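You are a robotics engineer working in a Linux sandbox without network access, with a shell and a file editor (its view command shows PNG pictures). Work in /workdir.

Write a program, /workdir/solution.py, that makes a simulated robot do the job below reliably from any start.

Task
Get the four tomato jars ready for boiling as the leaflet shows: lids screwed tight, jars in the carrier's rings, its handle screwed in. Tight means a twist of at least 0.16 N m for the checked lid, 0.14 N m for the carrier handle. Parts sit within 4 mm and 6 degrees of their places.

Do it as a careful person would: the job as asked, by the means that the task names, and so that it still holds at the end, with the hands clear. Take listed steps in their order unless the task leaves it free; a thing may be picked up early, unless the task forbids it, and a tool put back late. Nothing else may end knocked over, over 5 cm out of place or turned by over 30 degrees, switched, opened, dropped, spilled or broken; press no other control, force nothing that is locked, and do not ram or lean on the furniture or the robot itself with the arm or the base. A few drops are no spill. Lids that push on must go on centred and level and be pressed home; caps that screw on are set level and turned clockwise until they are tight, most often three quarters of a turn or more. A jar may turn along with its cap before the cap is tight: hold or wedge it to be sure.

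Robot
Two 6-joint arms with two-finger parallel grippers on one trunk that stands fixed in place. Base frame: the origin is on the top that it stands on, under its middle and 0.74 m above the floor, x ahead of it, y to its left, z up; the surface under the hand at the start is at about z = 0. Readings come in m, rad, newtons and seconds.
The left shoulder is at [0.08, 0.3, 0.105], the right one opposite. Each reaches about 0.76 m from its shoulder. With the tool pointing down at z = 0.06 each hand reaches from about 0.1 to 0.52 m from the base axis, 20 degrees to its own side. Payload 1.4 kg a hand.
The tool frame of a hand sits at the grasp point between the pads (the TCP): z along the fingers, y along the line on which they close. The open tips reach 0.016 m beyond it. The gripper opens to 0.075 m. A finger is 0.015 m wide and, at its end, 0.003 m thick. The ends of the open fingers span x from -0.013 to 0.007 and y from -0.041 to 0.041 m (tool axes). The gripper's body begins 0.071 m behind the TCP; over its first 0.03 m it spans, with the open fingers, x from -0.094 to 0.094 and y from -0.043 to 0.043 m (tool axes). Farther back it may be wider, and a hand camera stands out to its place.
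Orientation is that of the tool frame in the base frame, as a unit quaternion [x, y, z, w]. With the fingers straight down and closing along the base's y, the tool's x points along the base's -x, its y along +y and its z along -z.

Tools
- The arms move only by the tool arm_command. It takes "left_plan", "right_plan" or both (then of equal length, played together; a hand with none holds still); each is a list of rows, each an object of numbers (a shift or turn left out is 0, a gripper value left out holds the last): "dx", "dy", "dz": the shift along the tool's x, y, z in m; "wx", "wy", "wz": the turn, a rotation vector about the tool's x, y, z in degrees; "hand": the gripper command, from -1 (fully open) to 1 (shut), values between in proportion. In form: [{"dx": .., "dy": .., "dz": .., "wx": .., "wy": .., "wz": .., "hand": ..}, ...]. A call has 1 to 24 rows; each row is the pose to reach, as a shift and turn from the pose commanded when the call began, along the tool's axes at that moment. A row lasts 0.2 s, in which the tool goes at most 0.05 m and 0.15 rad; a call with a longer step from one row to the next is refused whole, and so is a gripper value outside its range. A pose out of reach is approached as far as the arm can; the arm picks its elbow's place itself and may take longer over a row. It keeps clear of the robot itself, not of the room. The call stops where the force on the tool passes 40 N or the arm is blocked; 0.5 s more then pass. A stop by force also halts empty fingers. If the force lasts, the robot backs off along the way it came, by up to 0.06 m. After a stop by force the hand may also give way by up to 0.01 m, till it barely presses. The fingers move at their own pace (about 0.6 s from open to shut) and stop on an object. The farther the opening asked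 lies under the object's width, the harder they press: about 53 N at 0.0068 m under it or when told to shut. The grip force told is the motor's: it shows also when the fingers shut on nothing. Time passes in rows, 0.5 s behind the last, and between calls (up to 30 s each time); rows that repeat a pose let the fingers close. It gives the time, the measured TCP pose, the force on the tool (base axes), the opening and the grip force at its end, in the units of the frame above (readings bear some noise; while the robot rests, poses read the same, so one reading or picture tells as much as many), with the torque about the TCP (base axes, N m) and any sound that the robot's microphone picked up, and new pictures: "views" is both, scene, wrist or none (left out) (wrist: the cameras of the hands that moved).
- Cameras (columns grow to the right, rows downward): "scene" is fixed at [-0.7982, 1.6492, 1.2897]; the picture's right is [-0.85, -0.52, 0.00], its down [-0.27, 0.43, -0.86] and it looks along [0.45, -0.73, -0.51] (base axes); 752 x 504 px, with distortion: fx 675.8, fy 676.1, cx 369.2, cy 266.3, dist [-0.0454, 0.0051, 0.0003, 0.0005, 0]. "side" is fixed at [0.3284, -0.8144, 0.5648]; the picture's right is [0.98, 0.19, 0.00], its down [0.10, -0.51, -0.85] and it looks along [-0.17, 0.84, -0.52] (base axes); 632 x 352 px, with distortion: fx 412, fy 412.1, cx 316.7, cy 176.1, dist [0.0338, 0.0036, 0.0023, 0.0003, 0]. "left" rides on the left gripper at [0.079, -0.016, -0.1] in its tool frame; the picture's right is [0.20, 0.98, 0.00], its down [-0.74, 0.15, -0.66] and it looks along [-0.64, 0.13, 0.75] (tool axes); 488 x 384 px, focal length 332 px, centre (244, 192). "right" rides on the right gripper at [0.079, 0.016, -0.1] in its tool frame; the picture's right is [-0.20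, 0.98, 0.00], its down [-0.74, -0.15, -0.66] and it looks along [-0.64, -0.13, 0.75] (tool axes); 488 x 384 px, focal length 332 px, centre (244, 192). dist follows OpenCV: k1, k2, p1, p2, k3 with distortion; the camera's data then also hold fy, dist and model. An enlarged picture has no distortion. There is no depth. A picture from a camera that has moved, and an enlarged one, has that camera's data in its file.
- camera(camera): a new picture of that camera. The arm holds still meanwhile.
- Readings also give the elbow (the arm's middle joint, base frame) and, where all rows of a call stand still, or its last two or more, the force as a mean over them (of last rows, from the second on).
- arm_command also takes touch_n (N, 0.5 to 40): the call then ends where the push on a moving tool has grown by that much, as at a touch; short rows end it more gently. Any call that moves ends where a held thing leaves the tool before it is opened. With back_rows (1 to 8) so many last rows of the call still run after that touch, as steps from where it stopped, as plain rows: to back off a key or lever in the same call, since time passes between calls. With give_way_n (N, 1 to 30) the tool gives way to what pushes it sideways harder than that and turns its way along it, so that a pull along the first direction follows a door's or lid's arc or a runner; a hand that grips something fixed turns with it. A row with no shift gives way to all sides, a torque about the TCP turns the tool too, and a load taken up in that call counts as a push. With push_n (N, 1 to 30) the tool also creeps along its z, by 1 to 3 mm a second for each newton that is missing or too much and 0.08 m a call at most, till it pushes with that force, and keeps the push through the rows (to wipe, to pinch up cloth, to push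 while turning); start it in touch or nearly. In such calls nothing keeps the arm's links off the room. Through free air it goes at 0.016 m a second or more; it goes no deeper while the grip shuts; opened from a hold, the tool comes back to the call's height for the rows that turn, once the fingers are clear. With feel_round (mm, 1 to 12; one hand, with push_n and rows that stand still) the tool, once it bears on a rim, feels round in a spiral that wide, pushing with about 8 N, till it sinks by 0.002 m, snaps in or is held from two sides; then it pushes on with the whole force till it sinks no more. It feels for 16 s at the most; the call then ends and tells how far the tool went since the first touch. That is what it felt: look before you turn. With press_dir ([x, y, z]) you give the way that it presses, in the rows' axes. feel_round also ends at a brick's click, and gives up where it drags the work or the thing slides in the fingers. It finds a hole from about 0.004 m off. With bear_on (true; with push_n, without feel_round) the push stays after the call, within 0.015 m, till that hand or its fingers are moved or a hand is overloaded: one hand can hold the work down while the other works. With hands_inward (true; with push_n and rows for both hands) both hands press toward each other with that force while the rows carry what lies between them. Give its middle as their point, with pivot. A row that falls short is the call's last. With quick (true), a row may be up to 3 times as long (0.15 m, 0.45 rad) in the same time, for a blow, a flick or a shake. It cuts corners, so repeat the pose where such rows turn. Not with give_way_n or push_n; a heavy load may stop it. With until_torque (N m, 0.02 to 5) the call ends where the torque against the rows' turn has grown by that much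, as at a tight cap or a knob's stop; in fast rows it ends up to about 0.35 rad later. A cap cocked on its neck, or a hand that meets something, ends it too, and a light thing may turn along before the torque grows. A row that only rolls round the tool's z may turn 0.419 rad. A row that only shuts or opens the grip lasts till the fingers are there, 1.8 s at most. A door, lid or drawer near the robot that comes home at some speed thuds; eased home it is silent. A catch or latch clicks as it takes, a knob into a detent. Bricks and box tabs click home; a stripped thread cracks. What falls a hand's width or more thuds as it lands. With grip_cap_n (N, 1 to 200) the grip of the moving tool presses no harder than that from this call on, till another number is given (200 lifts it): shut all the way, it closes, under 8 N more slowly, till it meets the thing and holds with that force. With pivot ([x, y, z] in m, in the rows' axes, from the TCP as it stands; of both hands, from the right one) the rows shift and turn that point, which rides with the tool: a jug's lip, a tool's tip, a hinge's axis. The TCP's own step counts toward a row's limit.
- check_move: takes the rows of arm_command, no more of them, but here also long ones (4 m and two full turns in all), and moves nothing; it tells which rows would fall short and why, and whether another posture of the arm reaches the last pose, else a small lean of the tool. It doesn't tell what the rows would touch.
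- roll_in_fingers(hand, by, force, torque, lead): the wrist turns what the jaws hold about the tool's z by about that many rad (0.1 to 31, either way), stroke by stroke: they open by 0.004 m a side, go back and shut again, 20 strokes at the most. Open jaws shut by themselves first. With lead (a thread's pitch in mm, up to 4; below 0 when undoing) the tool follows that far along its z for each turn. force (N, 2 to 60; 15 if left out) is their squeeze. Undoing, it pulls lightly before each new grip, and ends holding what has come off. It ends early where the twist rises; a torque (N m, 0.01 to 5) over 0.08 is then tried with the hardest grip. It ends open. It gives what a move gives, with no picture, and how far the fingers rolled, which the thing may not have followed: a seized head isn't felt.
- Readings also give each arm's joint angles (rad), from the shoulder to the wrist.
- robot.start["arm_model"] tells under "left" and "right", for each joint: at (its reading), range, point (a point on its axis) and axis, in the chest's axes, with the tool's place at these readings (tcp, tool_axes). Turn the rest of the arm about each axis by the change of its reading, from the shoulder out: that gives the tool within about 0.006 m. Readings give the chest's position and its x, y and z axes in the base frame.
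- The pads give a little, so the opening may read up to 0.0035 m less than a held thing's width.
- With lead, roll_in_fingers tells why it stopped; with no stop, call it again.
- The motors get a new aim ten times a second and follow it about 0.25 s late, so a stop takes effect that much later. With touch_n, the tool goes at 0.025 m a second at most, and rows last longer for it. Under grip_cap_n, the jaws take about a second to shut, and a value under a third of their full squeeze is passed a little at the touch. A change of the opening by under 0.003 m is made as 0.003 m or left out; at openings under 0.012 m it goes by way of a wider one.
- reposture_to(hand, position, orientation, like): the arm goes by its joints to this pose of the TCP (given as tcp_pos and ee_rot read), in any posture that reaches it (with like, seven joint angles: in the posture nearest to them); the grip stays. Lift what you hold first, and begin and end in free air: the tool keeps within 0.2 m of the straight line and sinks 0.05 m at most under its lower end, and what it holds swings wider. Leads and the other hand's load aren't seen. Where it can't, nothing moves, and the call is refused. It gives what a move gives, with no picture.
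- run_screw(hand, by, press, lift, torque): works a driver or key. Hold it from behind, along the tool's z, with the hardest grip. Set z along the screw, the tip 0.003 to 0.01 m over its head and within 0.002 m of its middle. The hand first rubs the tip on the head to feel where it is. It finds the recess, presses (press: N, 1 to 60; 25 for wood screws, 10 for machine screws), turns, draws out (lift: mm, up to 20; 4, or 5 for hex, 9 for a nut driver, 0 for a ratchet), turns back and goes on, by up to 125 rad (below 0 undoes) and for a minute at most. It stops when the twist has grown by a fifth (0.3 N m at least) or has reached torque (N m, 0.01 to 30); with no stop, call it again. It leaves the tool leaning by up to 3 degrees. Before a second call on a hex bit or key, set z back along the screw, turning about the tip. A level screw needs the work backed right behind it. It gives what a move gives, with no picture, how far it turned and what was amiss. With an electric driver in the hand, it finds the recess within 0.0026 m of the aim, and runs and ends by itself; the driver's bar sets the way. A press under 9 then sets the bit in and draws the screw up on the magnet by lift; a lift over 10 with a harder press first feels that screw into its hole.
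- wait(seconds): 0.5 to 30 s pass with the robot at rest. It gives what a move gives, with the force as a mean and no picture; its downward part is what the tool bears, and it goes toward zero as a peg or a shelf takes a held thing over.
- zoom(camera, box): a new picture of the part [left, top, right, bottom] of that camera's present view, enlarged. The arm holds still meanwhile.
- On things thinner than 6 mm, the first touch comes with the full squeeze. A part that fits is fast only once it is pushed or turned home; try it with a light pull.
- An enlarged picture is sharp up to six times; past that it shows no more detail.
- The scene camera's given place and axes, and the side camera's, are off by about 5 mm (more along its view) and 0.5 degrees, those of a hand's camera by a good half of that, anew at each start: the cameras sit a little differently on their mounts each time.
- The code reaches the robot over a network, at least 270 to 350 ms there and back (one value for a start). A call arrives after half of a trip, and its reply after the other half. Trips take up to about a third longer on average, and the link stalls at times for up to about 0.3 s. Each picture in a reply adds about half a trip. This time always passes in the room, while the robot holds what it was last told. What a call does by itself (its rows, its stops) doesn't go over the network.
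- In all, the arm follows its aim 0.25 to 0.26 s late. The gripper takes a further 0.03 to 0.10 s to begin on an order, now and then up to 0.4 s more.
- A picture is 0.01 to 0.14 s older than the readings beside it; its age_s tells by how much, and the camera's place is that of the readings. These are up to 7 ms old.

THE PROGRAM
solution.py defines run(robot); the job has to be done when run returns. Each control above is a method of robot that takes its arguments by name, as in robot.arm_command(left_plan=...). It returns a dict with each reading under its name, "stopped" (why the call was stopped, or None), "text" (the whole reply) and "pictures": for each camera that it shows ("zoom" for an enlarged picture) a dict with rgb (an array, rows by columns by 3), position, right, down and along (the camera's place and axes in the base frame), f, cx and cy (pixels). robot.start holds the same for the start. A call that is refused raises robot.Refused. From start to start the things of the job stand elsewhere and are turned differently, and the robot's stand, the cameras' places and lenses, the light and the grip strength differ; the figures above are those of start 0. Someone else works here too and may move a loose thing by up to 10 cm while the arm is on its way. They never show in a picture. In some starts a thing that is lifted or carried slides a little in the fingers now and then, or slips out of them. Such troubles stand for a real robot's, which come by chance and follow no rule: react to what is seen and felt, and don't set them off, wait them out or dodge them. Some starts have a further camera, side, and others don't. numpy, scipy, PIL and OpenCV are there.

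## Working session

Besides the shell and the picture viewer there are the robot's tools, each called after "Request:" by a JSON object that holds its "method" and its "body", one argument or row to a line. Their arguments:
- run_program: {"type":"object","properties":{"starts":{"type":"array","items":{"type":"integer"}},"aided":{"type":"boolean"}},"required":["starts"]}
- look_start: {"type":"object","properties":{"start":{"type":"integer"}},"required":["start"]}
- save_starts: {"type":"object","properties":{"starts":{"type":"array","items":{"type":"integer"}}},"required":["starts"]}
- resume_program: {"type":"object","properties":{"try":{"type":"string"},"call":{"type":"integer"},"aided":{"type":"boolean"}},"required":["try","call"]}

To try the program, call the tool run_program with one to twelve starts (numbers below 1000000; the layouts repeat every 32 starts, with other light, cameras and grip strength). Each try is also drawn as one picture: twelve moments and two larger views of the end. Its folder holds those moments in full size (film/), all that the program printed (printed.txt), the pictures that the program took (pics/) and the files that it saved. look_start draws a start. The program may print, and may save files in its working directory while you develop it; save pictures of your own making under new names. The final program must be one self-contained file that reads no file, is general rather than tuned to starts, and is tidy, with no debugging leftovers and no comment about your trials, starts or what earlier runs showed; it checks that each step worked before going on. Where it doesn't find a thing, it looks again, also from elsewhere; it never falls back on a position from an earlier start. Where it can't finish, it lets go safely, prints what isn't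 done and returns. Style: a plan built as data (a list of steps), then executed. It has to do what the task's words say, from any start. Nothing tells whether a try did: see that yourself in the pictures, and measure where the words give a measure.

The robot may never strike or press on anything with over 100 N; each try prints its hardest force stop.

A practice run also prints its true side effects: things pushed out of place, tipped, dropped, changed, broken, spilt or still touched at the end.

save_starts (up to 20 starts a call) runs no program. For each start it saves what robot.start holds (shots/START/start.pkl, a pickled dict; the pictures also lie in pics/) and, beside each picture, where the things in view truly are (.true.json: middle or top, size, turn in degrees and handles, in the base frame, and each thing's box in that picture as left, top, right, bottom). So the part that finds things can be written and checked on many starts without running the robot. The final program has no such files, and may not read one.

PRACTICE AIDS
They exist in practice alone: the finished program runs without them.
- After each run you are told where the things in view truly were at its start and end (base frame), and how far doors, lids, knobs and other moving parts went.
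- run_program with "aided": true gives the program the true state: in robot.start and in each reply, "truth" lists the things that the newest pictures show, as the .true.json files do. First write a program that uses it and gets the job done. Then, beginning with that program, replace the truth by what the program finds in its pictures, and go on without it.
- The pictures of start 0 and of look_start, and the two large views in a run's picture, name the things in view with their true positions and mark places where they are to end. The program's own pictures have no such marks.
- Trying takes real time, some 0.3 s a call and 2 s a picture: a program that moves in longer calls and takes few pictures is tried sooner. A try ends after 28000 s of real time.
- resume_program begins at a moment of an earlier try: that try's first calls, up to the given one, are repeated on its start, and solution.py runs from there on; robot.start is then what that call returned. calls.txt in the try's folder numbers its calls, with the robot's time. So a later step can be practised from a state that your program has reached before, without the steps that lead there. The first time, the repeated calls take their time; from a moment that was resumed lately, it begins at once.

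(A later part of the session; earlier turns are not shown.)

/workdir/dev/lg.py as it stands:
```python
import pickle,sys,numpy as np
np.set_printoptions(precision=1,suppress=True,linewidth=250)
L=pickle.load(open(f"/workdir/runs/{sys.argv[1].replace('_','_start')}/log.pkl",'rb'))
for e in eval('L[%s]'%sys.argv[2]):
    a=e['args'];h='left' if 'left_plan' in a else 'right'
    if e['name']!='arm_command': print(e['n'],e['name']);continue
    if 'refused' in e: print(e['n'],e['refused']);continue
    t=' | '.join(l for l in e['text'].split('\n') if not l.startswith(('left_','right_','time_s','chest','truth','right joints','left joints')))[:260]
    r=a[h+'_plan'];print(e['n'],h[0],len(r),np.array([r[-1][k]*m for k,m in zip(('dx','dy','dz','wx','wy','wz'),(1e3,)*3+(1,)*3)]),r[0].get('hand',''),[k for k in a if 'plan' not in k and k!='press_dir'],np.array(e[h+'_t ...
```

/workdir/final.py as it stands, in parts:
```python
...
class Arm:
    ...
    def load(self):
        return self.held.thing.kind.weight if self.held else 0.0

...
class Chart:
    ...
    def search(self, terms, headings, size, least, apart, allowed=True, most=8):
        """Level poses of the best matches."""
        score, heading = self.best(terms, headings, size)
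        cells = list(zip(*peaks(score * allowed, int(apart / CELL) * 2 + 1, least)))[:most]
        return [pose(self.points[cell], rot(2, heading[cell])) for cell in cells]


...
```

```bash
cd /workdir && cat dev/rec.py && python3 - <<'E'
import pickle
L=pickle.load(open('runs/034_start20/log.pkl','rb'))
print(L[200].keys()); 
for x in L[200]['truth'][:6]: print(x)
E
sed -n 1,203p src/e_see.py
```

```text
"""Development only: a robot wrapper that logs every call."""
import pickle,time,sys,builtins
class Rec:
    def __init__(s,robot):
        s._r=robot;s.start=robot.start;s.Refused=robot.Refused;s.log=[];s.tag='';s.truth=robot.start.get('truth');s.t=0
        s._add('start',{},robot.start,0)
    def _add(s,name,k,r,wall):
        e={a:b for a,b in r.items() if a!='pictures'}
        e['pictures']={c:{a:b for a,b in p.items() if a!='rgb'} for c,p in r.get('pictures',{}).items()}
        e.update(name=name,args=k,wall=wall,tag=s.tag,n=len(s.log));s.log.append(e)
        if r.get('truth'): s.truth=r['truth']
        s.t=r.get('time_s',s.t)
    def __getattr__(s,name):
        def f(**k):
            t=time.time()
            try: r=getattr(s._r,name)(**k)
            except s.Refused as e:
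                s._add(name,k,{'refused':str(e)},0);raise
            s._add(name,k,r,time.time()-t);return r
        return f
    def save(s): pickle.dump(s.log,open('log.pkl','wb'))
_f=None
def note(*a,**k):
    global _f
    if _f is None: _f=open('notes.txt','w',buffering=1)
    print(*a,file=_f,**k)
dict_keys(['stopped', 'text', '1.16 times; it has an f, cx and cy of its own', 'truth', 'pictures', 'name', 'args', 'wall', 'tag', 'n'])
{'name': 'jar carrier', 'centre': [0.237, -0.098, 0.016], 'size': [0.184, 0.184, 0.031], 'yaw': -84.0, 'tilt': 0, 'foot_top_z': [0.0, 0.031]}
{'name': 'tomato jar', 'centre': [0.226, 0.243, 0.051], 'size': [0.056, 0.056, 0.082], 'yaw': 41.0, 'tilt': 0, 'foot_top_z': [0.01, 0.092]}
{'name': 'tomato jar', 'centre': [0.279, -0.135, 0.05], 'size': [0.056, 0.056, 0.082], 'yaw': 95.0, 'tilt': 0, 'foot_top_z': [0.009, 0.091]}
{'name': 'tomato jar', 'centre': [0.339, 0.339, 0.027], 'size': [0.056, 0.056, 0.082], 'yaw': 0.0, 'tilt': 90, 'foot_top_z': [-0.005, 0.06]}
{'name': 'tomato jar', 'centre': [0.335, 0.201, 0.051], 'size': [0.056, 0.056, 0.082], 'yaw': 174.0, 'tilt': 0, 'foot_top_z': [0.01, 0.092]}
{'name': 'checked lid', 'centre': [0.202, -0.274, 0.014], 'size': [0.054, 0.054, 0.012], 'yaw': -20.0, 'tilt': 18, 'foot_top_z': [-0.002, 0.03]}
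from d_calib import *  # DEV
# ---------------------------------------------------------------------------
# Colours
# ---------------------------------------------------------------------------


def ramp(value, zero, one):
    return np.clip((value - zero) / (one - zero), 0, 1)


def white_of(views):
    """A camera's colour cast, from the paper, the steel and the table's wood in its pictures."""
    pixels = np.vstack([view.rgb[::4, ::4].reshape(-1, 3) for view in views]).astype(float)
    pixels = pixels[(pixels.max(1) < 250) & (pixels.min(1) > 25)]
    blue = pixels[:, 2] / pixels.sum(1) * (pixels.min(1) > 110)
    white = np.array([1.04, 1.02, 0.94])
    if (blue > 0.28).sum() > 500:
        white = np.median(pixels[blue > np.percentile(blue[blue > 0.28], 40)], 0)
    r, g, b = (pixels / white).T
    wood = 3 * g - 2 * b - r > 0.05 * (r + g + b)
    if wood.sum() > 500:
        white[1] /= np.clip(np.percentile(((r + b) / (2 * g))[wood], 70), 0.95, 1.05)
    return white / white.mean()


class Tones:
    """How red, how like wood and how dark a view is at given pixels, and whether these are in sight."""

    def __init__(self, view, pixels):
        flat = pixels.reshape(-1, pixels.shape[-2], 2)
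        colour = sample(view.rgb, flat).reshape(pixels.shape[:-1] + (3,)) / view.arm.white.astype(np.float32)
        r, g, b = np.moveaxis(colour, -1, 0)
        total = r + g + b + 25
        self.red, self.wood = (r - 2 * g + b) / total, (3 * g - 2 * b - r) / total
        self.pure_red = (r - np.maximum(g, b)) / (r + 8)
        self.dark = np.log((3 * np.percentile(view.rgb[::16, ::16], 70) + 25) / total)
        self.free = sample(view.free, flat).reshape(total.shape) > 250


def plain(tones):
    return ramp(tones.wood, 0.075, 0.015)


def checked(tones):
    return ramp(tones.wood, 0.13, 0.02)


def tomato(tones):
    return ramp(tones.red, 0.0, 0.4)


def behind_glass(tones):
    return ramp(tones.wood, 0.05, -0.1)


def dark(tones):
    return ramp(tones.dark, 0.5, 1.3)


def black(tones):
    return (ramp(tones.wood, 0.09, 0.03) + dark(tones)) / 2


def glow(view, point):
    """How pure the purest patch of red is that a view shows round a point."""
    tones = Tones(view, view.project(apply(frame(point, view.T[:3, 3] - point), chart((0, 0), 0.02, 0.001, 0.0))))
    return cv2.blur(tones.pure_red * tones.free, (9, 9))[4:-4, 4:-4].max()


# ---------------------------------------------------------------------------
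# Fitting outlines. A model lists cylinders along z: radius, low, high, colour.
# Without length it is a disc; with low above high, a disc sunk under a rim.
# ---------------------------------------------------------------------------

LID_TOP = [(0.0249, LID_H / 2, LID_H / 2, checked)]
JAR_TOP = [(0.0212, JAR_H / 2, 0.0345, tomato)]
JAR_SIDE = [(0.024, -0.036, 0.024, behind_glass), (0.021, 0.024, 0.036, behind_glass)]
# Bare steel mirrors the table along its edges, so it looks thinner than it is.
HANDLE_SIDE = [(0.0152, 0.044, 0.068, black), (0.0033, -0.048, 0.040, plain), (0.0098, -0.069, -0.0525, plain)]
KNOB_TOP = [(0.0152, 0.044, 0.068, dark)]
STUD_END = [(0.003, PLATE_H - STUD_TOP, -0.0012, None), (0.002, 0, 0, None)]
SOCKET_END = [(0.0119, 0, 0.0147, None), (0.0119, 0.0147, 0.0147, None), (ROD_R, 0.02, 0.04, None)]


def outline(model, eye):
    """For each cylinder, the points of its outline from the eye, and the outline's direction there."""
    across = np.cross(Z, CIRCLE)
    for k, (radius, low, high, _) in enumerate(model):
        side = CIRCLE @ eye > radius
        if low >= high:
            shown = np.abs(CIRCLE @ eye - radius) * radius * (eye[2] - low) > (low - high) * norm(eye[:2]) ** 2 / 2
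            shown &= eye[2] - low > 0.2 * norm(eye)
            yield (radius * CIRCLE + np.where(side, low, high)[:, None] * Z)[shown], across[shown]
            continue
        tops, bottoms = side != (eye[2] > high), side != (eye[2] < low)
        step = 1 if radius > 0.02 else 2
        points = [(radius * CIRCLE[tops] + high * Z)[::step], (radius * CIRCLE[bottoms] + low * Z)[::step]]
        along = [across[tops][::step], across[bottoms][::step]]
        if norm(eye[:2]) > 1.2 * radius:
            heights = np.arange(low + 0.002, high, 0.004)[:, None] * Z
            for sign in (1, -1):
                a = np.arctan2(eye[1], eye[0]) + sign * np.arccos(radius / norm(eye[:2]))
                points.append(radius * rot(2, a)[:, 0] + heights)
                along.append(np.tile(Z, (len(heights), 1)))
        points, along = np.vstack(points), np.vstack(along)
        shown = np.ones(len(points), bool)
        rays = points[:, None] + unit(eye - points)[:, None] * np.arange(-0.15, 0.15, 0.003)[:, None]
        for other in model[:k] + model[k + 1:]:
            shown &= cylinder(pose(), *other[:3])(rays).min(1) > 0.001
        yield points[shown], along[shown]


def edges(view, model, T, shift, within):
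    """Outline points in sight, their outward normals in the picture, how far out the edge lies, and if one does."""
    eye = apply(inv(T), view.T[:3, 3])
    scale = view.f / norm(eye)
    step = max(0.0004 * scale, 0.5)
    half = int(max(within * scale, 1.5) / step + 1)
    offsets = np.arange(-half - 3, half + 3) * step + step / 2
    found = []
    for (points, along), (_, low, high, colour) in zip(outline(model, eye), model):
        if not len(points):
            continue
        pixels = view.project(apply(T, points))
        ways = unit(view.project(apply(T, points + 1e-4 * along)) - pixels)
        normals = ways[:, ::-1] * [1, -1]
        normals *= np.sign(((pixels - view.project(apply(T, (low + high) / 2 * Z))) * normals).sum(1))[:, None]
        lines = pixels[:, None] + shift[:2] + normals[:, None] * (offsets[:, None] + shift[2])
        tones = Tones(view, lines + ways[:, None] * np.array([-2, 0, 2])[:, None, None, None] * step)
        profile = colour(tones).mean(0)
        drop = ndimage.correlate1d(profile, np.array([2, 3, 3, -3, -3, -2]) / 8, axis=1)[:, 3:-2]
        drop *= ndimage.minimum_filter1d(tones.free.all(0), 6, axis=1)[:, 3:-2]
        at = np.clip((drop * (1 - 0.4 * np.linspace(-1, 1, 2 * half + 1) ** 2)).argmax(1), 1, 2 * half - 1)
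        before, peak, after = (drop[np.arange(len(at)), at + k] for k in (-1, 0, 1))
        fine = np.clip((after - before) / np.maximum(4 * peak - 2 * before - 2 * after, 1e-3), -1, 1)
        sight = tones.free[1, :, half:half + 6].all(1)
        found.append([part[sight] for part in (points, normals, (at - half + fine) * step, peak > 0.2)])
    return [np.concatenate(parts) for parts in zip(*found)] or [np.zeros((0, 3)), np.zeros((0, 2)), np.zeros(0), np.zeros(0, bool)]


def fit_outline(model, guess, views, spread, within=0.012, trust_last=False):
    """The pose whose outline best fits the edges in the views, with a share of fitting points for each view.

    spread is how far the guess may be off: level, in height, in heading (rad) and in slope (rad)."""
    T, shifts = guess, np.zeros((len(views), 3))
    level_axis = np.cross(Z, guess[:3, 2])
    axes = guess[:3, :3] if norm(level_axis) < 0.5 else frame(Z, guess[:3, 2])[:3, :3]
    moves = np.zeros((5, 6))
    moves[:3, :3], moves[3:, 3:] = np.diag(np.array(spread)[[0, 0, 1]]), (axes[:, :2] * spread[2:]).T
    loose = np.reshape([[0.003 * view.f, 0.003 * view.f, 0.35] for view in views], (-1, 3))
    if trust_last:
        loose[-1, :2] *= 0.1
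    x = np.zeros(5 + loose.size)

    def posed(x):
        move = x[..., :5] @ moves
        return pose(guess[:3, 3] + move[..., :3], twist(move)[..., :3, :3] @ guess[:3, :3])
    for within in np.maximum(within * np.array([1, 0.7, 0.45, 0.3, 0.2, 0.1, 0.1]), 0.002):
        rows, gaps, doubts, shares = [np.zeros((0, len(x)))], [[]], [[]], []
        nearby = posed(x[:5] + 1e-3 * np.eye(5))
        for k, view in enumerate(views):
            points, normals, gap, hit = edges(view, model, T, shifts[k], within)
            scale = view.f / norm(view.T[:3, 3] - T[:3, 3])
            shares.append(((hit & (np.abs(gap) < max(0.0012 * scale, 1.0))).sum(), len(hit)))
            change = view.project(apply(nearby, points[hit])) - view.project(apply(T, points[hit]))
            J = np.zeros((hit.sum(), len(x)))
            J[:, :5] = (change * normals[hit]).sum(-1).T / 1e-3
            J[:, 5 + 3 * k:8 + 3 * k] = np.column_stack([normals, np.ones(len(hit))])[hit] * loose[k]
            rows.append(J)
            gaps.append(gap[hit])
            doubts.append(np.full(hit.sum(), np.hypot(0.7, max(0.0005, within / 5) * scale)))
        J, gap, doubt = np.vstack(rows), np.concatenate(gaps), np.concatenate(doubts)
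        step = np.zeros(len(x))
        for _ in range(5):
            weight = 1 / (doubt ** 2 + (gap - J @ step) ** 2)
            step = np.linalg.solve(J.T * weight @ J + np.eye(len(x)), J.T @ (weight * gap) - x)
        x += step
        T, shifts = posed(x), x[5:].reshape(-1, 3) * loose
    return T, np.reshape(shares, (-1, 2))


def match_edges(view, model, near, reach, before=None):
    """Where, level with a near place, an upright model lies best on a picture's edges, and how well (up to 1).

    Edges that an earlier picture from the same place shows too do not count."""
    scale = view.f / norm(view.T[:3, 3] - near)

    def slopes(view):
        light = cv2.GaussianBlur(np.log(view.rgb.astype(np.float32).mean(-1) + 40), (0, 0), 0.0002 * scale)
        return np.dstack(np.gradient(light)[::-1]) * np.float32(0.001 * scale)
    slope = slopes(view)
    if before is not None:
        slope *= np.minimum(norm(slope - slopes(before)) / (norm(slope) + 1e-3), 1)[..., None]
    for step in (reach / 40, 0.00003):
        parts = [part for body in model for part in outline([body], view.T[:3, 3] - near)]
        points, along = (np.vstack(rows) for rows in zip(*parts))
        ways = unit(view.project(near + points + 1e-4 * along) - view.project(near + points))
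        places = chart(near, 40 * step, step, near[2]).reshape(-1, 3)
        there = sample(slope, view.project(places[:, None] + points))
        strength = np.abs((there * ways[:, ::-1] * [1, -1]).sum(-1)) - np.abs((there * ways).sum(-1))
        score = (strength / (norm(there) + 0.15)).mean(1)
        near = places[score.argmax()]
    return near, score.max()
```

```bash
cd /workdir && cat src/a_geom.py | sed -n 1,120p; grep -n "RING_\|PLATE_\|STUD_TOP =\|THREAD_TOP" src/*.py | head -8; cd dev; python3 ll.py 034 | head -50
```

```text
import contextlib
import copy
import itertools

import cv2
import numpy as np
from scipy import ndimage
from scipy.optimize import least_squares
from scipy.spatial import cKDTree
from scipy.spatial.transform import Rotation

# ---------------------------------------------------------------------------
# The parts (m)
# ---------------------------------------------------------------------------

JAR_R, JAR_H = 0.028, 0.082
LID_R, LID_H = 0.027, 0.012
HANDLE_L, KNOB_R, KNOB_L, SOCKET_R, SOCKET_L, ROD_R = 0.138, 0.0155, 0.028, 0.012, 0.018, 0.005
PLATE_R, PLATE_H, RING_R, RING_TOP = 0.092, 0.009, 0.033, 0.031
STUD_TOP, THREAD_TOP = 0.022, 0.015
BOARD_H, BOARD_HALF, PEG_AT = 0.010, np.array([0.13, 0.10]), 0.086
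TRIVET_H, TRIVET_HALF = 0.022, 0.083
RINGS = 0.0403 * np.array([[1, 1, 0], [-1, 1, 0], [-1, -1, 0], [1, -1, 0]])
RING_HOLES = np.array([[r * np.cos(a), r * np.sin(a), PLATE_H] for r, a in [(0, 0)] + [(0.017, k * np.pi / 3) for k in range(6)]])
HOLES = (RINGS[:, None] + RING_HOLES).reshape(-1, 3)

# ---------------------------------------------------------------------------
# Poses: 4 x 4 matrices, singly or in stacks
# ---------------------------------------------------------------------------

X, Y, Z = np.eye(3)
inv = np.linalg.inv
rad = np.radians
CIRCLE = np.array([[np.cos(a), np.sin(a), 0] for a in np.arange(48) * np.pi / 24])


def norm(v):
    return np.linalg.norm(v, axis=-1)


def unit(v):
    return v / np.maximum(norm(v), 1e-12)[..., None]


def angle(a, b):
    return np.arccos(np.clip((unit(a) * unit(b)).sum(-1), -1, 1))


def rot(axis, a):
    """Rotation matrices about the coordinate axis 0, 1 or 2."""
    a = np.asarray(a, float)
    i, j = (axis + 1) % 3, (axis + 2) % 3
    R = np.zeros(a.shape + (3, 3))
    R[..., axis, axis] = 1
    R[..., i, i] = R[..., j, j] = np.cos(a)
    R[..., j, i] = np.sin(a)
    R[..., i, j] = -R[..., j, i]
    return R


def pose(p=(0, 0, 0), R=np.eye(3)):
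    p, R = np.asarray(p, float), np.asarray(R, float)
    T = np.zeros(np.broadcast_shapes(p.shape[:-1], R.shape[:-2]) + (4, 4))
    T[..., :3, :3], T[..., :3, 3], T[..., 3, 3] = R, p, 1
    return T


def turn(axis, a):
    return pose(R=rot(axis, a))


def twist(x):
    """The pose with shift x[:3] and rotation vector x[3:]."""
    return pose(x[..., :3], Rotation.from_rotvec(x[..., 3:]).as_matrix())


def untwist(T):
    return np.concatenate([T[..., :3, 3], Rotation.from_matrix(T[..., :3, :3]).as_rotvec()], -1)


def apply(T, points):
    return points @ np.swapaxes(T[..., :3, :3], -1, -2) + (T[..., None, :3, 3] if T.ndim > 2 else T[:3, 3])


def frame(p, axis):
    """A pose at p with its z along the axis and its y level."""
    z = unit(np.asarray(axis, float))
    y = unit(np.cross(Z, z)) if abs(z[2]) < 0.999999 else Y
    return pose(p, np.column_stack([np.cross(y, z), y, z]))


def raised(T, by):
    return pose(by * Z) @ T


def backed(T, by):
    return T @ pose(-by * Z)


def between(A, B, step, step_turn=0.1):
    """Poses on the straight way from A (left out) to B."""
    d = untwist(inv(A) @ B)
    n = int(max(1, np.ceil(norm(d[:3]) / step - 1e-6), np.ceil(norm(d[3:]) / step_turn - 1e-6)))
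    return A @ twist(np.arange(1, n + 1)[:, None] / n * d)


def grid(*axes):
    """All combinations of the given values, one array for each axis."""
    return [a.ravel() for a in np.meshgrid(*axes, indexing="ij")]


# ---------------------------------------------------------------------------
# Arm kinematics
# ---------------------------------------------------------------------------

SIDE = {"left": 1.0, "right": -1.0}
OTHER = {"left": "right", "right": "left"}
Q_MIN = np.array([-2.583, -1.536, 0.035, -1.536, 0.035, -2.059])
Q_MAX = np.array([3.019, 2.059, 3.054, 1.536, 3.107, 2.059])
UPPER_ARM, FOREARM, WRIST = 0.264, np.array([-0.06, 0, 0.245]), 0.074
src/a_geom.py:19:PLATE_R, PLATE_H, RING_R, RING_TOP = 0.092, 0.009, 0.033, 0.031
src/a_geom.py:20:STUD_TOP, THREAD_TOP = 0.022, 0.015
src/a_geom.py:24:RING_HOLES = np.array([[r * np.cos(a), r * np.sin(a), PLATE_H] for r, a in [(0, 0)] + [(0.017, k * np.pi / 3) for k in range(6)]])
src/a_geom.py:25:HOLES = (RINGS[:, None] + RING_HOLES).reshape(-1, 3)
src/d_calib.py:30:    points = chart(centre, half, cell, PLATE_H)
src/d_calib.py:72:    flat = view.on_level(spots, PLATE_H)
src/d_calib.py:110:    spots = view.on_level(dark_spots(view, carrier[:3, 3], 0.2), PLATE_H)
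src/d_calib.py:111:    tree, holes = cKDTree(np.r_[spots, [Z]]), (rings[:, None] + RING_HOLES).reshape(-1, 3)
16 l2 4.4 4,0 z105 t1 | 4,0 z97 t1 h3.1 | 5,-1 z97 t1 h3.2 | 6,0 z97 t1 h3.3 | 1,0 z94 t8 h-0.3 | 3,1 z92 t3 j3 h-2.1 OK
16 l2 2.4 -2,0 z106 t1 | 0,0 z91 t0 h-3.4 OK
16 r3 3.7 -1,3 z104 t1 | 0,3 z97 t2 h3. | 1,6 z96 t5 h2.4 | 3,5 z93 t20 h-1.4 | 3,5 z93 t20 h-1.5 BAD 3,5 z92 t19
19 r0 3.7 -4,-2 z103 t1 | -3,1 z96 t2 h4. | -2,0 z93 t7 h1.4 BAD 0,0 z0 t0
19 r0 3.2 0,0 z0 t0 | 0,0 z0 t0 h-1.4 OK
19 r2 4.4 0,0 z0 t0 | 0,0 z0 t0 h1.3 BAD 0,0 z0 t0
19 r0 4.4 0,0 z0 t0 | 0,0 z0 t0 h1.8 | 0,0 z0 t0 h0.9 BAD 0,0 z0 t0
2 r1 3.3 -4,-2 z105 t0 | -4,-2 z97 t1 h3.8 | -2,-2 z94 t9 h-0.9 | -1,-1 z93 t8 h-1.6 BAD 44,88 z27 t112
2 r1 4.2 3,-4 z104 t1 | 3,-3 z97 t0 h3.6 | 4,-3 z97 t0 h3.4 | 7,-4 z97 t0 h3.2 | 6,-2 z97 t1 h2.7 BAD 0,0 z0 t0
20 r2 3.7 5,0 z105 t1 | 2,2 z97 t1 h4.3 | 2,4 z97 t1 h4.4 | -1,0 z91 t1 j1 h-1.9 | 0,0 z91 t0 h-2. OK
20 r0 3.3 -1,2 z104 t0 | -2,4 z97 t0 h4.1 | 0,0 z92 t1 h-0.7 | -1,0 z91 t1 j1 h-1.9 OK
20 r0 2.8 -2,2 z104 t1 | -2,3 z96 t3 h2.9 | -1,2 z95 t5 h2.2 | -2,3 z92 t4 j4 h-1. | -1,2 z92 t3 j3 h-1.2 OK
20 r0 3.3 1,5 z104 t2 | 0,4 z96 t2 h4.2 | -1,3 z96 t3 h4. | 0,2 z92 t3 j3 h-0.5 | -1,2 z92 t3 j2 h-0.8 OK
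24 l0 3.5 -1,0 z105 t1 | 0,1 z91 t1 j1 h-3.4 OK
24 l1 4.9 -4,-4 z105 t0 | -4,-4 z97 t1 h3.4 | -4,-4 z97 t1 h3.2 | -4,-4 z97 t1 h3.2 | -4,-6 z97 t0 j1 h3.4 BAD 78,7 z91 t0
24 l0 3.1 -3,2 z105 t1 | -3,2 z96 t4 h2.4 | 0,-1 z92 t3 h-1.3 | -1,0 z91 t1 j1 h-2.1 OK
24 r5 2.5 -2,-2 z104 t1 | 0,1 z91 t0 h-3.1 OK
29 l0 2.1 -3,2 z105 t1 | 0,0 z91 t0 h-3.4 OK
29 r0 2.3 -2,3 z104 t1 | -2,2 z94 t9 h1.5 BAD 80,4 z91 t0
29 r0 3.0 -2,3 z104 t1 | -2,3 z94 t10 h1.3 BAD -2,3 z94 t10
3 l0 3.6 0,4 z106 t1 | 2,3 z96 t4 h1.2 BAD 6,-4 z93 t22
31 l3 4.7 2,-2 z101 t1 | 2,-2 z94 t9 h2.6 | 2,-2 z94 t9 j1 h2.4 | 2,-2 z94 t9 j1 h2.3 | 1,-2 z92 t2 j2 h0.4 OK
31 l4 2.0 -1,2 z103 t4 | 0,1 z93 t5 h-0.3 OK
31 r1 2.9 2,-2 z104 t0 | 2,-2 z97 t0 h3.6 | 1,-2 z97 t1 h2.8 | 0,0 z91 t0 h-3.1 | 0,0 z91 t0 h-3.4 OK
31 r3 2.4 -1,-2 z104 t0 | -2,-3 z96 t3 h2.5 | 0,0 z91 t0 h-3.2 | 0,0 z91 t0 h-3.6 OK
4 l1 3.3 -2,1 z104 t0 | -3,2 z96 t5 h3.2 | -2,1 z94 t10 h0.6 BAD 58,-47 z6 t0
4 l1 3.8 1,-1 z104 t2 | 0,-1 z91 t1 j1 h-2. OK
4 l5 2.8 1,0 z104 t0 | 1,0 z91 t0 h-2.4 OK
4 r2 3.6 4,1 z105 t2 | 2,1 z97 t0 h2.6 | 1,5 z97 t0 h2.6 | 0,5 z97 t3 h2.2 | 0,1 z91 t1 j1 h-3.4 | 0,0 z91 t1 j1 h-4. OK
4 l6 4.5 4,-2 z105 t3 | 4,-6 z96 t3 h2.3 | 4,-8 z96 t8 h1.1 BAD -20,-75 z91 t0
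7 r0 3.0 0,-2 z104 t1 | 2,-2 z96 t4 h2.3 | 2,-2 z94 t9 h0.1 BAD -11,41 z36 t97
8 l2 2.3 -3,-1 z103 t1 | -1,-3 z94 t10 h1.9 | 0,-4 z94 t10 h1.7 BAD 119,184 z27 t89
8 l0 4.1 4,0 z105 t1 | 4,0 z97 t1 h2.6 | 5,-1 z97 t1 h3.2 | 4,0 z97 t1 h2.7 | 1,0 z91 t1 j1 h-2.7 | 1,0 z91 t1 j1 h-2.8 OK
8 l0 4.3 0,4 z103 t2 | 1,3 z97 t2 h3.8 | 3,4 z96 t3 h3.9 | 0,0 z92 t4 h-0.2 | 1,1 z92 t3 j3 h-0.9 OK
8 r2 4.1 -3,-1 z105 t2 | 0,0 z92 t3 h-3.5 OK
```

```bash
cd /workdir/dev && cat > l2.py <<'E'
import pickle,sys,glob,re,numpy as np
np.set_printoptions(precision=1,suppress=True,linewidth=250)
A=[]
for d in sorted(sum((glob.glob(f'/workdir/runs/{r}_start*') for r in sys.argv[1:]),[])):
    N=[l for l in open(d+'/notes.txt') if len(l.split())>3 and l.split()[1][0]=='c']
    for a,b in zip(N,N[1:]):
        if a.split()[3]=='hover' and b.split()[3]=='down' and 'lid[' in b and 'True' not in b:
            g=lambda l,k:np.array(re.search(k+r'\[([^]]*)\]',l)[1].split(),float)
            A.append(np.r_[g(a,'off'),g(b,'off'),g(a,' F'),g(b,' F')]);print(d[-12:],g(a,'off'),g(b,'off'),g(a,' F'),g(b,' F'))
A=np.array(A);print(A.mean(0),A.std(0))
E
python3 l2.py 034 | tail -36; python3 lg.py 034_20 150:175 | cut -c1-220
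```

```text
/034_start16 [-0.  -0.3 -0. ] [0.4 0.6 3.1] [0.2 0.1 1.3] [-1.  -0.4  5.8]
/034_start16 [-0.  -0.3  0.4] [ 2.2  1.9 -3.4] [-2.3  1.6 -0.8] [ 2.1 -2.1  9. ]
/034_start16 [-0.2 -0.3  0.2] [1.1 0.7 3. ] [0.6 1.2 2. ] [ 1.8  2.  11.3]
/034_start19 [ 0.1 -0.1 -0.7] [0.9 2.3 4. ] [-2.1 -1.8 -2.1] [ 1.5 -0.5  9.2]
/034_start19 [-0.3 -0.3 -0.2] [ 1.3 -0.3 -1.4] [2.2 0.1 0.5] [-0.2  1.3  4.1]
/034_start19 [ 0.2 -0.2 -0.4] [ 2.  -0.7  1.3] [ 1.4  0.3 -2. ] [-2.5 -2.2  1.8]
/034_start19 [-0.4 -0.6 -0.7] [ 1.1 -1.4  1.8] [-0.7 -0.6 -1.8] [1.5 3.3 7.7]
s/034_start2 [-0.4 -0.3  0.3] [-0.5 -0.1  3.8] [2.  2.7 2.9] [-3.5 -3.8 -0.4]
s/034_start2 [ 0.4 -0.2 -0.1] [0.6 0.1 3.6] [5.9 5.1 2. ] [-3.8 -4.3  3.3]
/034_start20 [0.5 0.5 0.4] [-2.7  2.5  4.3] [2.  0.6 1.4] [ 2.4 -1.   9.2]
/034_start20 [-0.3  0.7 -0.1] [-0.3  1.2  4.1] [ 1.5 -0.1 -1. ] [-0.4 -1.3  3. ]
/034_start20 [ 0.1 -0.2 -0.9] [0.1 0.  2.9] [-2.4 -2.6 -1.3] [-2.9 -0.7  2.7]
/034_start20 [0.3 0.9 0.4] [-0.9  0.4  4.2] [0.6 0.6 0.6] [-1.2 -1.6  1.6]
/034_start24 [ 0.1 -0.  -0.6] [ 1.1  1.3 -3.4] [ 2.7 -3.2  2. ] [-1.8  2.1  5.3]
/034_start24 [-0.7  0.7 -0.8] [-0.9  0.5  3.4] [ 1.6 -2.8  2.3] [-0.3  1.3  3.8]
/034_start24 [ 0.6 -0.2  0.2] [0.7 0.2 2.4] [-1.6  0.5 -0.2] [ 2.3 -2.5  7.5]
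/034_start24 [ 0.2  0.2 -0.4] [ 1.6  3.2 -3.1] [1.9 3.6 0.2] [-3.7 -7.5  0.8]
/034_start29 [-0.1  0.4  0.2] [ 2.6 -0.8 -3.4] [ 3.  -3.6  1.3] [ 0.4 -0.9  8.4]
/034_start29 [0.8 0.5 0.6] [-0.5 -0.2  1.5] [-2.6 -4.1 -1.4] [0.  1.5 4.3]
/034_start29 [ 0.8 -0.4  0.2] [-0.2 -0.1  1.3] [-1.1 -3.7 -1.5] [-3.5 -5.2  0.5]
s/034_start3 [-0.2  0.1 -0.4] [ 1.9 -0.5  1.2] [ 2.3 -1.9 -0.2] [-2.4  1.3  3.3]
/034_start31 [-1.5  0.5 -0.7] [-1.1  0.1  2.6] [ 5.  -6.   2.1] [-6.7  4.8  0.4]
/034_start31 [-0.3  0.5 -0.1] [-0.  -3.4 -0.3] [ 7.7 -1.   1.6] [2.5 1.  7.5]
/034_start31 [-0.3 -0.4 -0.4] [-0.9 -0.4  3.6] [4.2 3.9 2.1] [4.2 3.8 6.8]
/034_start31 [ 0.4  0.5 -0.7] [0.1 0.3 2.5] [4.5 5.  1.8] [2.5 3.5 6.8]
s/034_start4 [-0.  -0.8  0.3] [-0.9  0.5  3.2] [ 1.9 -1.2  1.5] [ 2.8 -0.7  6. ]
s/034_start4 [-0.5  0.5 -0.6] [-1.1  0.4 -2. ] [-3.2  2.6 -2.5] [ 1.8 -0.8  8.7]
s/034_start4 [ 0.  -0.1 -0.4] [-0.6  0.8 -2.4] [ 0.7 -0.5 -1.8] [ 0.2 -1.3  6.2]
s/034_start4 [-0.7  0.7  0. ] [-2.   1.4  2.6] [-2.6 -4.9 -1.3] [1.5 0.4 5.9]
s/034_start4 [ 0.2  0.1 -0.2] [ 0.  -5.1  2.3] [ 0.3  0.6 -2. ] [-1.2  1.8  6. ]
s/034_start7 [ 0.  -0.1 -0.5] [1.9 0.3 2.3] [-0.3  0.9 -1.7] [-1.4 -0.4  6.3]
s/034_start8 [ 0.2 -0.4 -0.3] [ 2.6 -3.8  1.9] [-2.4  1.8 -1.4] [-2.7  1.2  3.8]
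s/034_start8 [-0.7  0.  -0.3] [0.2 0.6 2.6] [2.4 0.4 1.8] [-0.4  1.   6.5]
s/034_start8 [ 0.1 -0.2 -0.9] [ 1.8 -0.1  3.8] [ 3.3 -2.2  1.3] [-1.6 -0.3  6.5]
s/034_start8 [-0.1  0.2  0.1] [ 3.8 -0.2 -3.5] [2.8 5.1 2.7] [-1.2  2.2  9.5]
[-0.   0.  -0.2  0.4  0.1  1.4  1.1 -0.1  0.2 -0.4 -0.1  5.4] [0.5 0.4 0.4 1.4 1.6 2.5 2.6 2.8 1.7 2.4 2.6 2.9]
150 r 1 [ 0.7  1.1  0.5 -0.1 -0.1  0.1]  [] [395.2 -27.9  68.6] [1.1, 0.9, 0.6] -0.02 0.0721 
151 r 12 [ 0.1 -0.9 55.1  0.  -0.   0.1]  ['touch_n'] [375.2   3.4  29.4] [2.4, 0.1, 0.7] 0.02 0.0721 
152 r 1 [ 2.1 -2.9  2.   0.4  0.7  0.3]  [] [377.8   4.3  26.5] [-5.9, -2.9, -0.2] -0.01 0.0721 
153 r 1 [-0.  0.  0.  0.  0.  0.] -0.2266666666666668 [] [377.5   4.9  25.8] [-3.4, -3.3, 0.3] 0.08 0.0547 
154 r 8 [-70.7   2.9 -83.5   0.   -0.3  -0.2]  [] [377.6   0.6 131.6] [-5.1, -2.5, -5.3] 0.03 0.0547 
155 r 14 [ 205.6  195.8 -230.4   -1.3   89.4   22. ]  [] [ 349.1 -355.8  168.2] [2.5, 2.2, -2.5] 0.0 0.0547 
156 camera
157 r 1 [ 1.3 -1.   1.2  0.3  2.1  0.4]  [] [ 350.5 -357.4  168.9] [-2.9, -2.4, -4.6] 0.0 0.0547 
158 r 8 [-68.5  -1.   54.7  -0.    0.   -0. ]  [] [ 350.6 -357.1   83. ] [-0.1, 1.7, 0.0] -0.01 0.0547 
159 r 1 [-1.8  0.8  1.2  0.1  0.4 -0.6]  [] [ 349.5 -357.2   80.5] [0.2, 0.0, -1.3] -0.04 0.0547 
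160 r 14 [ 0.  0.  0.  0.  0. -0.]  ['push_n'] [ 349.6 -360.2   68.1] [-0.3, 2.2, 4.2] -0.07 0.0547 
161 r 14 [-0.  0.  0.  0.  0. -0.]  ['push_n'] [ 349.6 -360.3   68.1] [-0.9, 2.6, 3.4] -0.06 0.0547 
162 r 1 [ 0. -0.  0. -0.  0. -0.] -0.9200000000000004 [] [ 349.6 -360.1   67.3] [-2.8, -0.8, 0.4] -0.02 0.0717 
163 r 4 [  2.2  -0.2 -54.9   0.3  -0.4   0.2]  [] [ 345.8 -320.1  103.7] [0.5, -0.9, -1.7] 0.04 0.0717 
164 r 1 [ 4.   1.9 -7.2  2.6 -4.3  0.3] -1.0 [] [ 343.  -317.9  112. ] [1.5, 1.8, -1.1] -0.02 0.0746 
165 zoom
166 r 12 [ 29.6  25.4  20.4   8.  -33.9  24.3] -1.0 [] [ 322.9 -356.4  118.9] [1.3, 0.2, 1.4] -0.07 0.0746 
167 zoom
168 r 7 [  3.8 -25.4   2.  -19.6  -9.1 -17.1] -0.9200000000000004 [] [ 347.6 -363.6  125.1] [-3.6, 1.4, -2.9] -0.02 0.0717 
169 zoom
170 r 12 [-1.6 -1.5 60.  -0.1 -0.5 -0.1]  ['touch_n'] [ 347.1 -364.8   67. ] [-0.1, 0.2, 2.1] -0.02 0.0717 
171 r 1 [-0.2 -0.3  1.3  0.2 -0.3 -0.2]  [] [ 348.  -364.3   66. ] [0.8, -0.5, 1.6] -0.02 0.0717 
172 r 1 [-0.  0.  0.  0. -0.  0.] -0.2266666666666668 [] [ 347.7 -364.7   65.1] [3.0, 0.1, 1.9] -0.01 0.0547 
173 r 6 [  3.1   1.4 -89.5   0.1  -0.   -0.2]  [] [ 348.8 -363.5  151.6] [-1.3, 1.1, -3.8] 0.02 0.0547 
174 r 9 [-230.9   27.8   -8.5    1.    -0.1  -44.2]  [] [ 288.2 -138.   155.4] [2.0, 3.3, -0.5] -0.01 0.0547 
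```

```bash
cd /workdir && sed -n 1,140p src/f_find.py; grep -n "def chart" -A8 src/d_calib.py
```

```text
from e_see import *  # DEV
# ---------------------------------------------------------------------------
# The kinds of parts, and finding them in pictures from above
# ---------------------------------------------------------------------------


class Kind:
    """Parts of one kind: how many, their weight (kg), and their shape as cylinders and as spheres."""

    def __init__(self, name, count, weight, body, spheres):
        self.name, self.count, self.weight, self.body = name, count, weight, body
        self.spheres = np.array(spheres, float)
        self.radius = max(radius for radius, _, _ in body)
        self.half = max(high for _, _, high in body)


JAR = Kind("jar", 4, 0.25, [(JAR_R, -JAR_H / 2, JAR_H / 2)],
           [(0, 0, z, 0.029) for z in (-0.013, 0.013)] + [(*(0.018 * p + z * Z), 0.012) for p in CIRCLE[::8] for z in (-0.031, 0.031)])
LID = Kind("lid", 4, 0.0, [(LID_R, -LID_H / 2, LID_H / 2)], [(*(0.018 * p), 0.011) for p in [0 * Z, *CIRCLE[::6]]])
HANDLE = Kind("handle", 1, 0.08, [(KNOB_R, HANDLE_L / 2 - KNOB_L, HANDLE_L / 2), (ROD_R, -HANDLE_L / 2, HANDLE_L / 2),
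                                  (SOCKET_R, -HANDLE_L / 2, SOCKET_L - HANDLE_L / 2)],
              [(0, 0, -0.06, 0.015), (0, 0, 0.055, 0.019)] + [(0, 0, z, 0.009) for z in (-0.036, -0.014, 0.008, 0.028)])


class Thing:
    """A part, with its middle and axis: toward a jar's mouth, a lid's top, the handle's knob."""

    def __init__(self, kind, T, views=()):
        self.kind, self.T, self.views = kind, T, list(views)
        self.seat = None
        self.turned, self.down, self.tight, self.mouth_seen = 0.0, False, False, False
        self.missed_at = None

    @property
    def at(self):
        return self.T[:3, 3]

    @property
    def upright(self):
        return self.T[2, 2] > 0.8

    @property
    def model(self):
        lying, standing = {JAR: (JAR_SIDE, JAR_TOP), LID: (LID_TOP, LID_TOP), HANDLE: (HANDLE_SIDE, KNOB_TOP)}[self.kind]
        return standing if self.upright else lying

    def spheres(self):
        return np.column_stack([apply(self.T, self.kind.spheres[:, :3]), self.kind.spheres[:, 3]])

    def shapes(self):
        return [cylinder(self.T, *part) for part in self.kind.body]

    def gap_to(self, other):
        """The distance from its axis to another thing's surface."""
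        axis = apply(self.T, np.linspace(-1, 1, 7)[:, None] * max(self.kind.half - 0.015, 0) * Z)
        return min(shape(axis).min() for shape in other.shapes())

    def in_sight(self, view):
        """The share of its outline that a view could show."""
        eye = apply(inv(self.T), view.T[:3, 3])
        points = apply(self.T, np.vstack([part for part, _ in outline(self.model, eye)]))
        return (sample(view.free, view.project(points)[None]) > 250).mean() if len(points) > 10 else 0.0

    def colouring(self, view):
        """How red and how dark its middle is in a view (the handle's knob); None if hidden."""
        radius, low, high, _ = self.model[0]
        eye = apply(inv(self.T), view.T[:3, 3])
        face = frame((low + high) / 2 * Z, eye if low < high else Z)
        tones = Tones(view, view.project(apply(self.T @ face, radius * CIRCLE * np.array([0.2, 0.45, 0.7])[:, None, None])))
        if tones.free.mean() < 0.3:
            return None
        red = tones.red[tones.free]
        return red.mean(), np.percentile(red, 15), np.median(tones.dark[tones.free]), plain(tones)[tones.free].mean()

    def looks_right(self, view):
        seen = self.colouring(view)
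        if seen is None:
            return False
        red, least_red, dark, bare = seen
        if self.kind is JAR:
            return least_red > 0.12 and red > 0.17 if self.upright else red > (0.025 if dark > 0.5 else 0.045) and dark > -0.15
        if self.kind is LID:
            return bare > 0.7 and least_red < 0.1 and (red > 0.025 or dark < -0.1)
        return red < 0.05 and dark > 0.45


CELL = 0.003
CORNER = np.array([-0.06, -0.63])


class Chart:
    """The table from above at one height, merged from several views."""

    def __init__(self, views, height):
        x, y = np.meshgrid(CORNER[0] + CELL * np.arange(230), CORNER[1] + CELL * np.arange(440))
        self.points = np.stack([x, y, np.full_like(x, height)], -1)
        sums = np.zeros((6,) + x.shape, np.float32)
        for view in views:
            tones = Tones(view, view.project(self.points))
            way = view.T[:3, 3] - self.points
            weight = tones.free * way[..., 2] ** 2 / norm(way) ** 4
            board = ramp(tones.red, -0.012, -0.035) * ramp(tones.wood, 0.26, 0.2)
            for total, value in zip(sums, [plain(tones), ramp(tones.red, 0.02, 0.1), ramp(tones.red, 0.12, 0.25),
                                           ramp(tones.dark, 0.5, 1.1), board, 1]):
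                total += weight * value
        self.plain, self.reddish, self.red, self.dark, self.board = sums[:5] / (sums[5] + 0.05)
        self.known = sums[5] > 0.5

    def best(self, terms, headings, size):
        """For each cell the best score over the headings, and that heading.

        A term is a layer, a factor and a test of points in a template's frame; it adds the layer's mean there."""
        local = chart((0, 0), (size // CELL + 0.5) * CELL, CELL, 0.0) + [CELL / 2, CELL / 2, 0]
        score, heading = np.full(self.plain.shape, -9.0), np.zeros(self.plain.shape)
        for a in headings:
            x, y, _ = np.moveaxis(local @ rot(2, a), -1, 0)
            total = 0
            for layer, factor, test in terms:
                kernel = test(x, y).astype(np.float32)
                total = total + cv2.filter2D(layer, -1, factor * kernel / kernel.sum(), borderType=cv2.BORDER_CONSTANT)
            heading[total > score] = a
            score = np.maximum(score, total)
        return score, heading

    def search(self, terms, headings, size, least, apart, allowed=True, most=8):
        """Level poses of the best matches."""
        score, heading = self.best(terms, headings, size)
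        cells = list(zip(*peaks(score * allowed, int(apart / CELL) * 2 + 1, least)))[:most]
        return [pose(self.points[cell], rot(2, heading[cell])) for cell in cells]


def within_disc(inner, outer, at=0.0):
    return lambda x, y: (np.hypot(x - at, y) >= inner) & (np.hypot(x - at, y) < outer)


def within_box(half_x, half_y, at=0.0, band=None):
    def test(x, y):
        beyond = np.maximum(np.abs(x - at) - half_x, np.abs(y) - half_y)
        return beyond < 0 if band is None else (beyond > 0.002) & (beyond < band)
    return test
13:def chart(centre, half, cell, height):
14-    """The points of a level square, as rows (y) of columns (x)."""
15-    x, y = np.meshgrid(np.arange(-half, half, cell) + centre[0], np.arange(-half, half, cell) + centre[1])
16-    return np.stack([x, y, np.full_like(x, height)], -1)
17-
18-
19-def peaks(score, size, least):
20-    """Rows and columns of the local maxima, the strongest first."""
21-    top = (score >= cv2.dilate(score, np.ones((size, size), np.uint8))) & (score > least)
```

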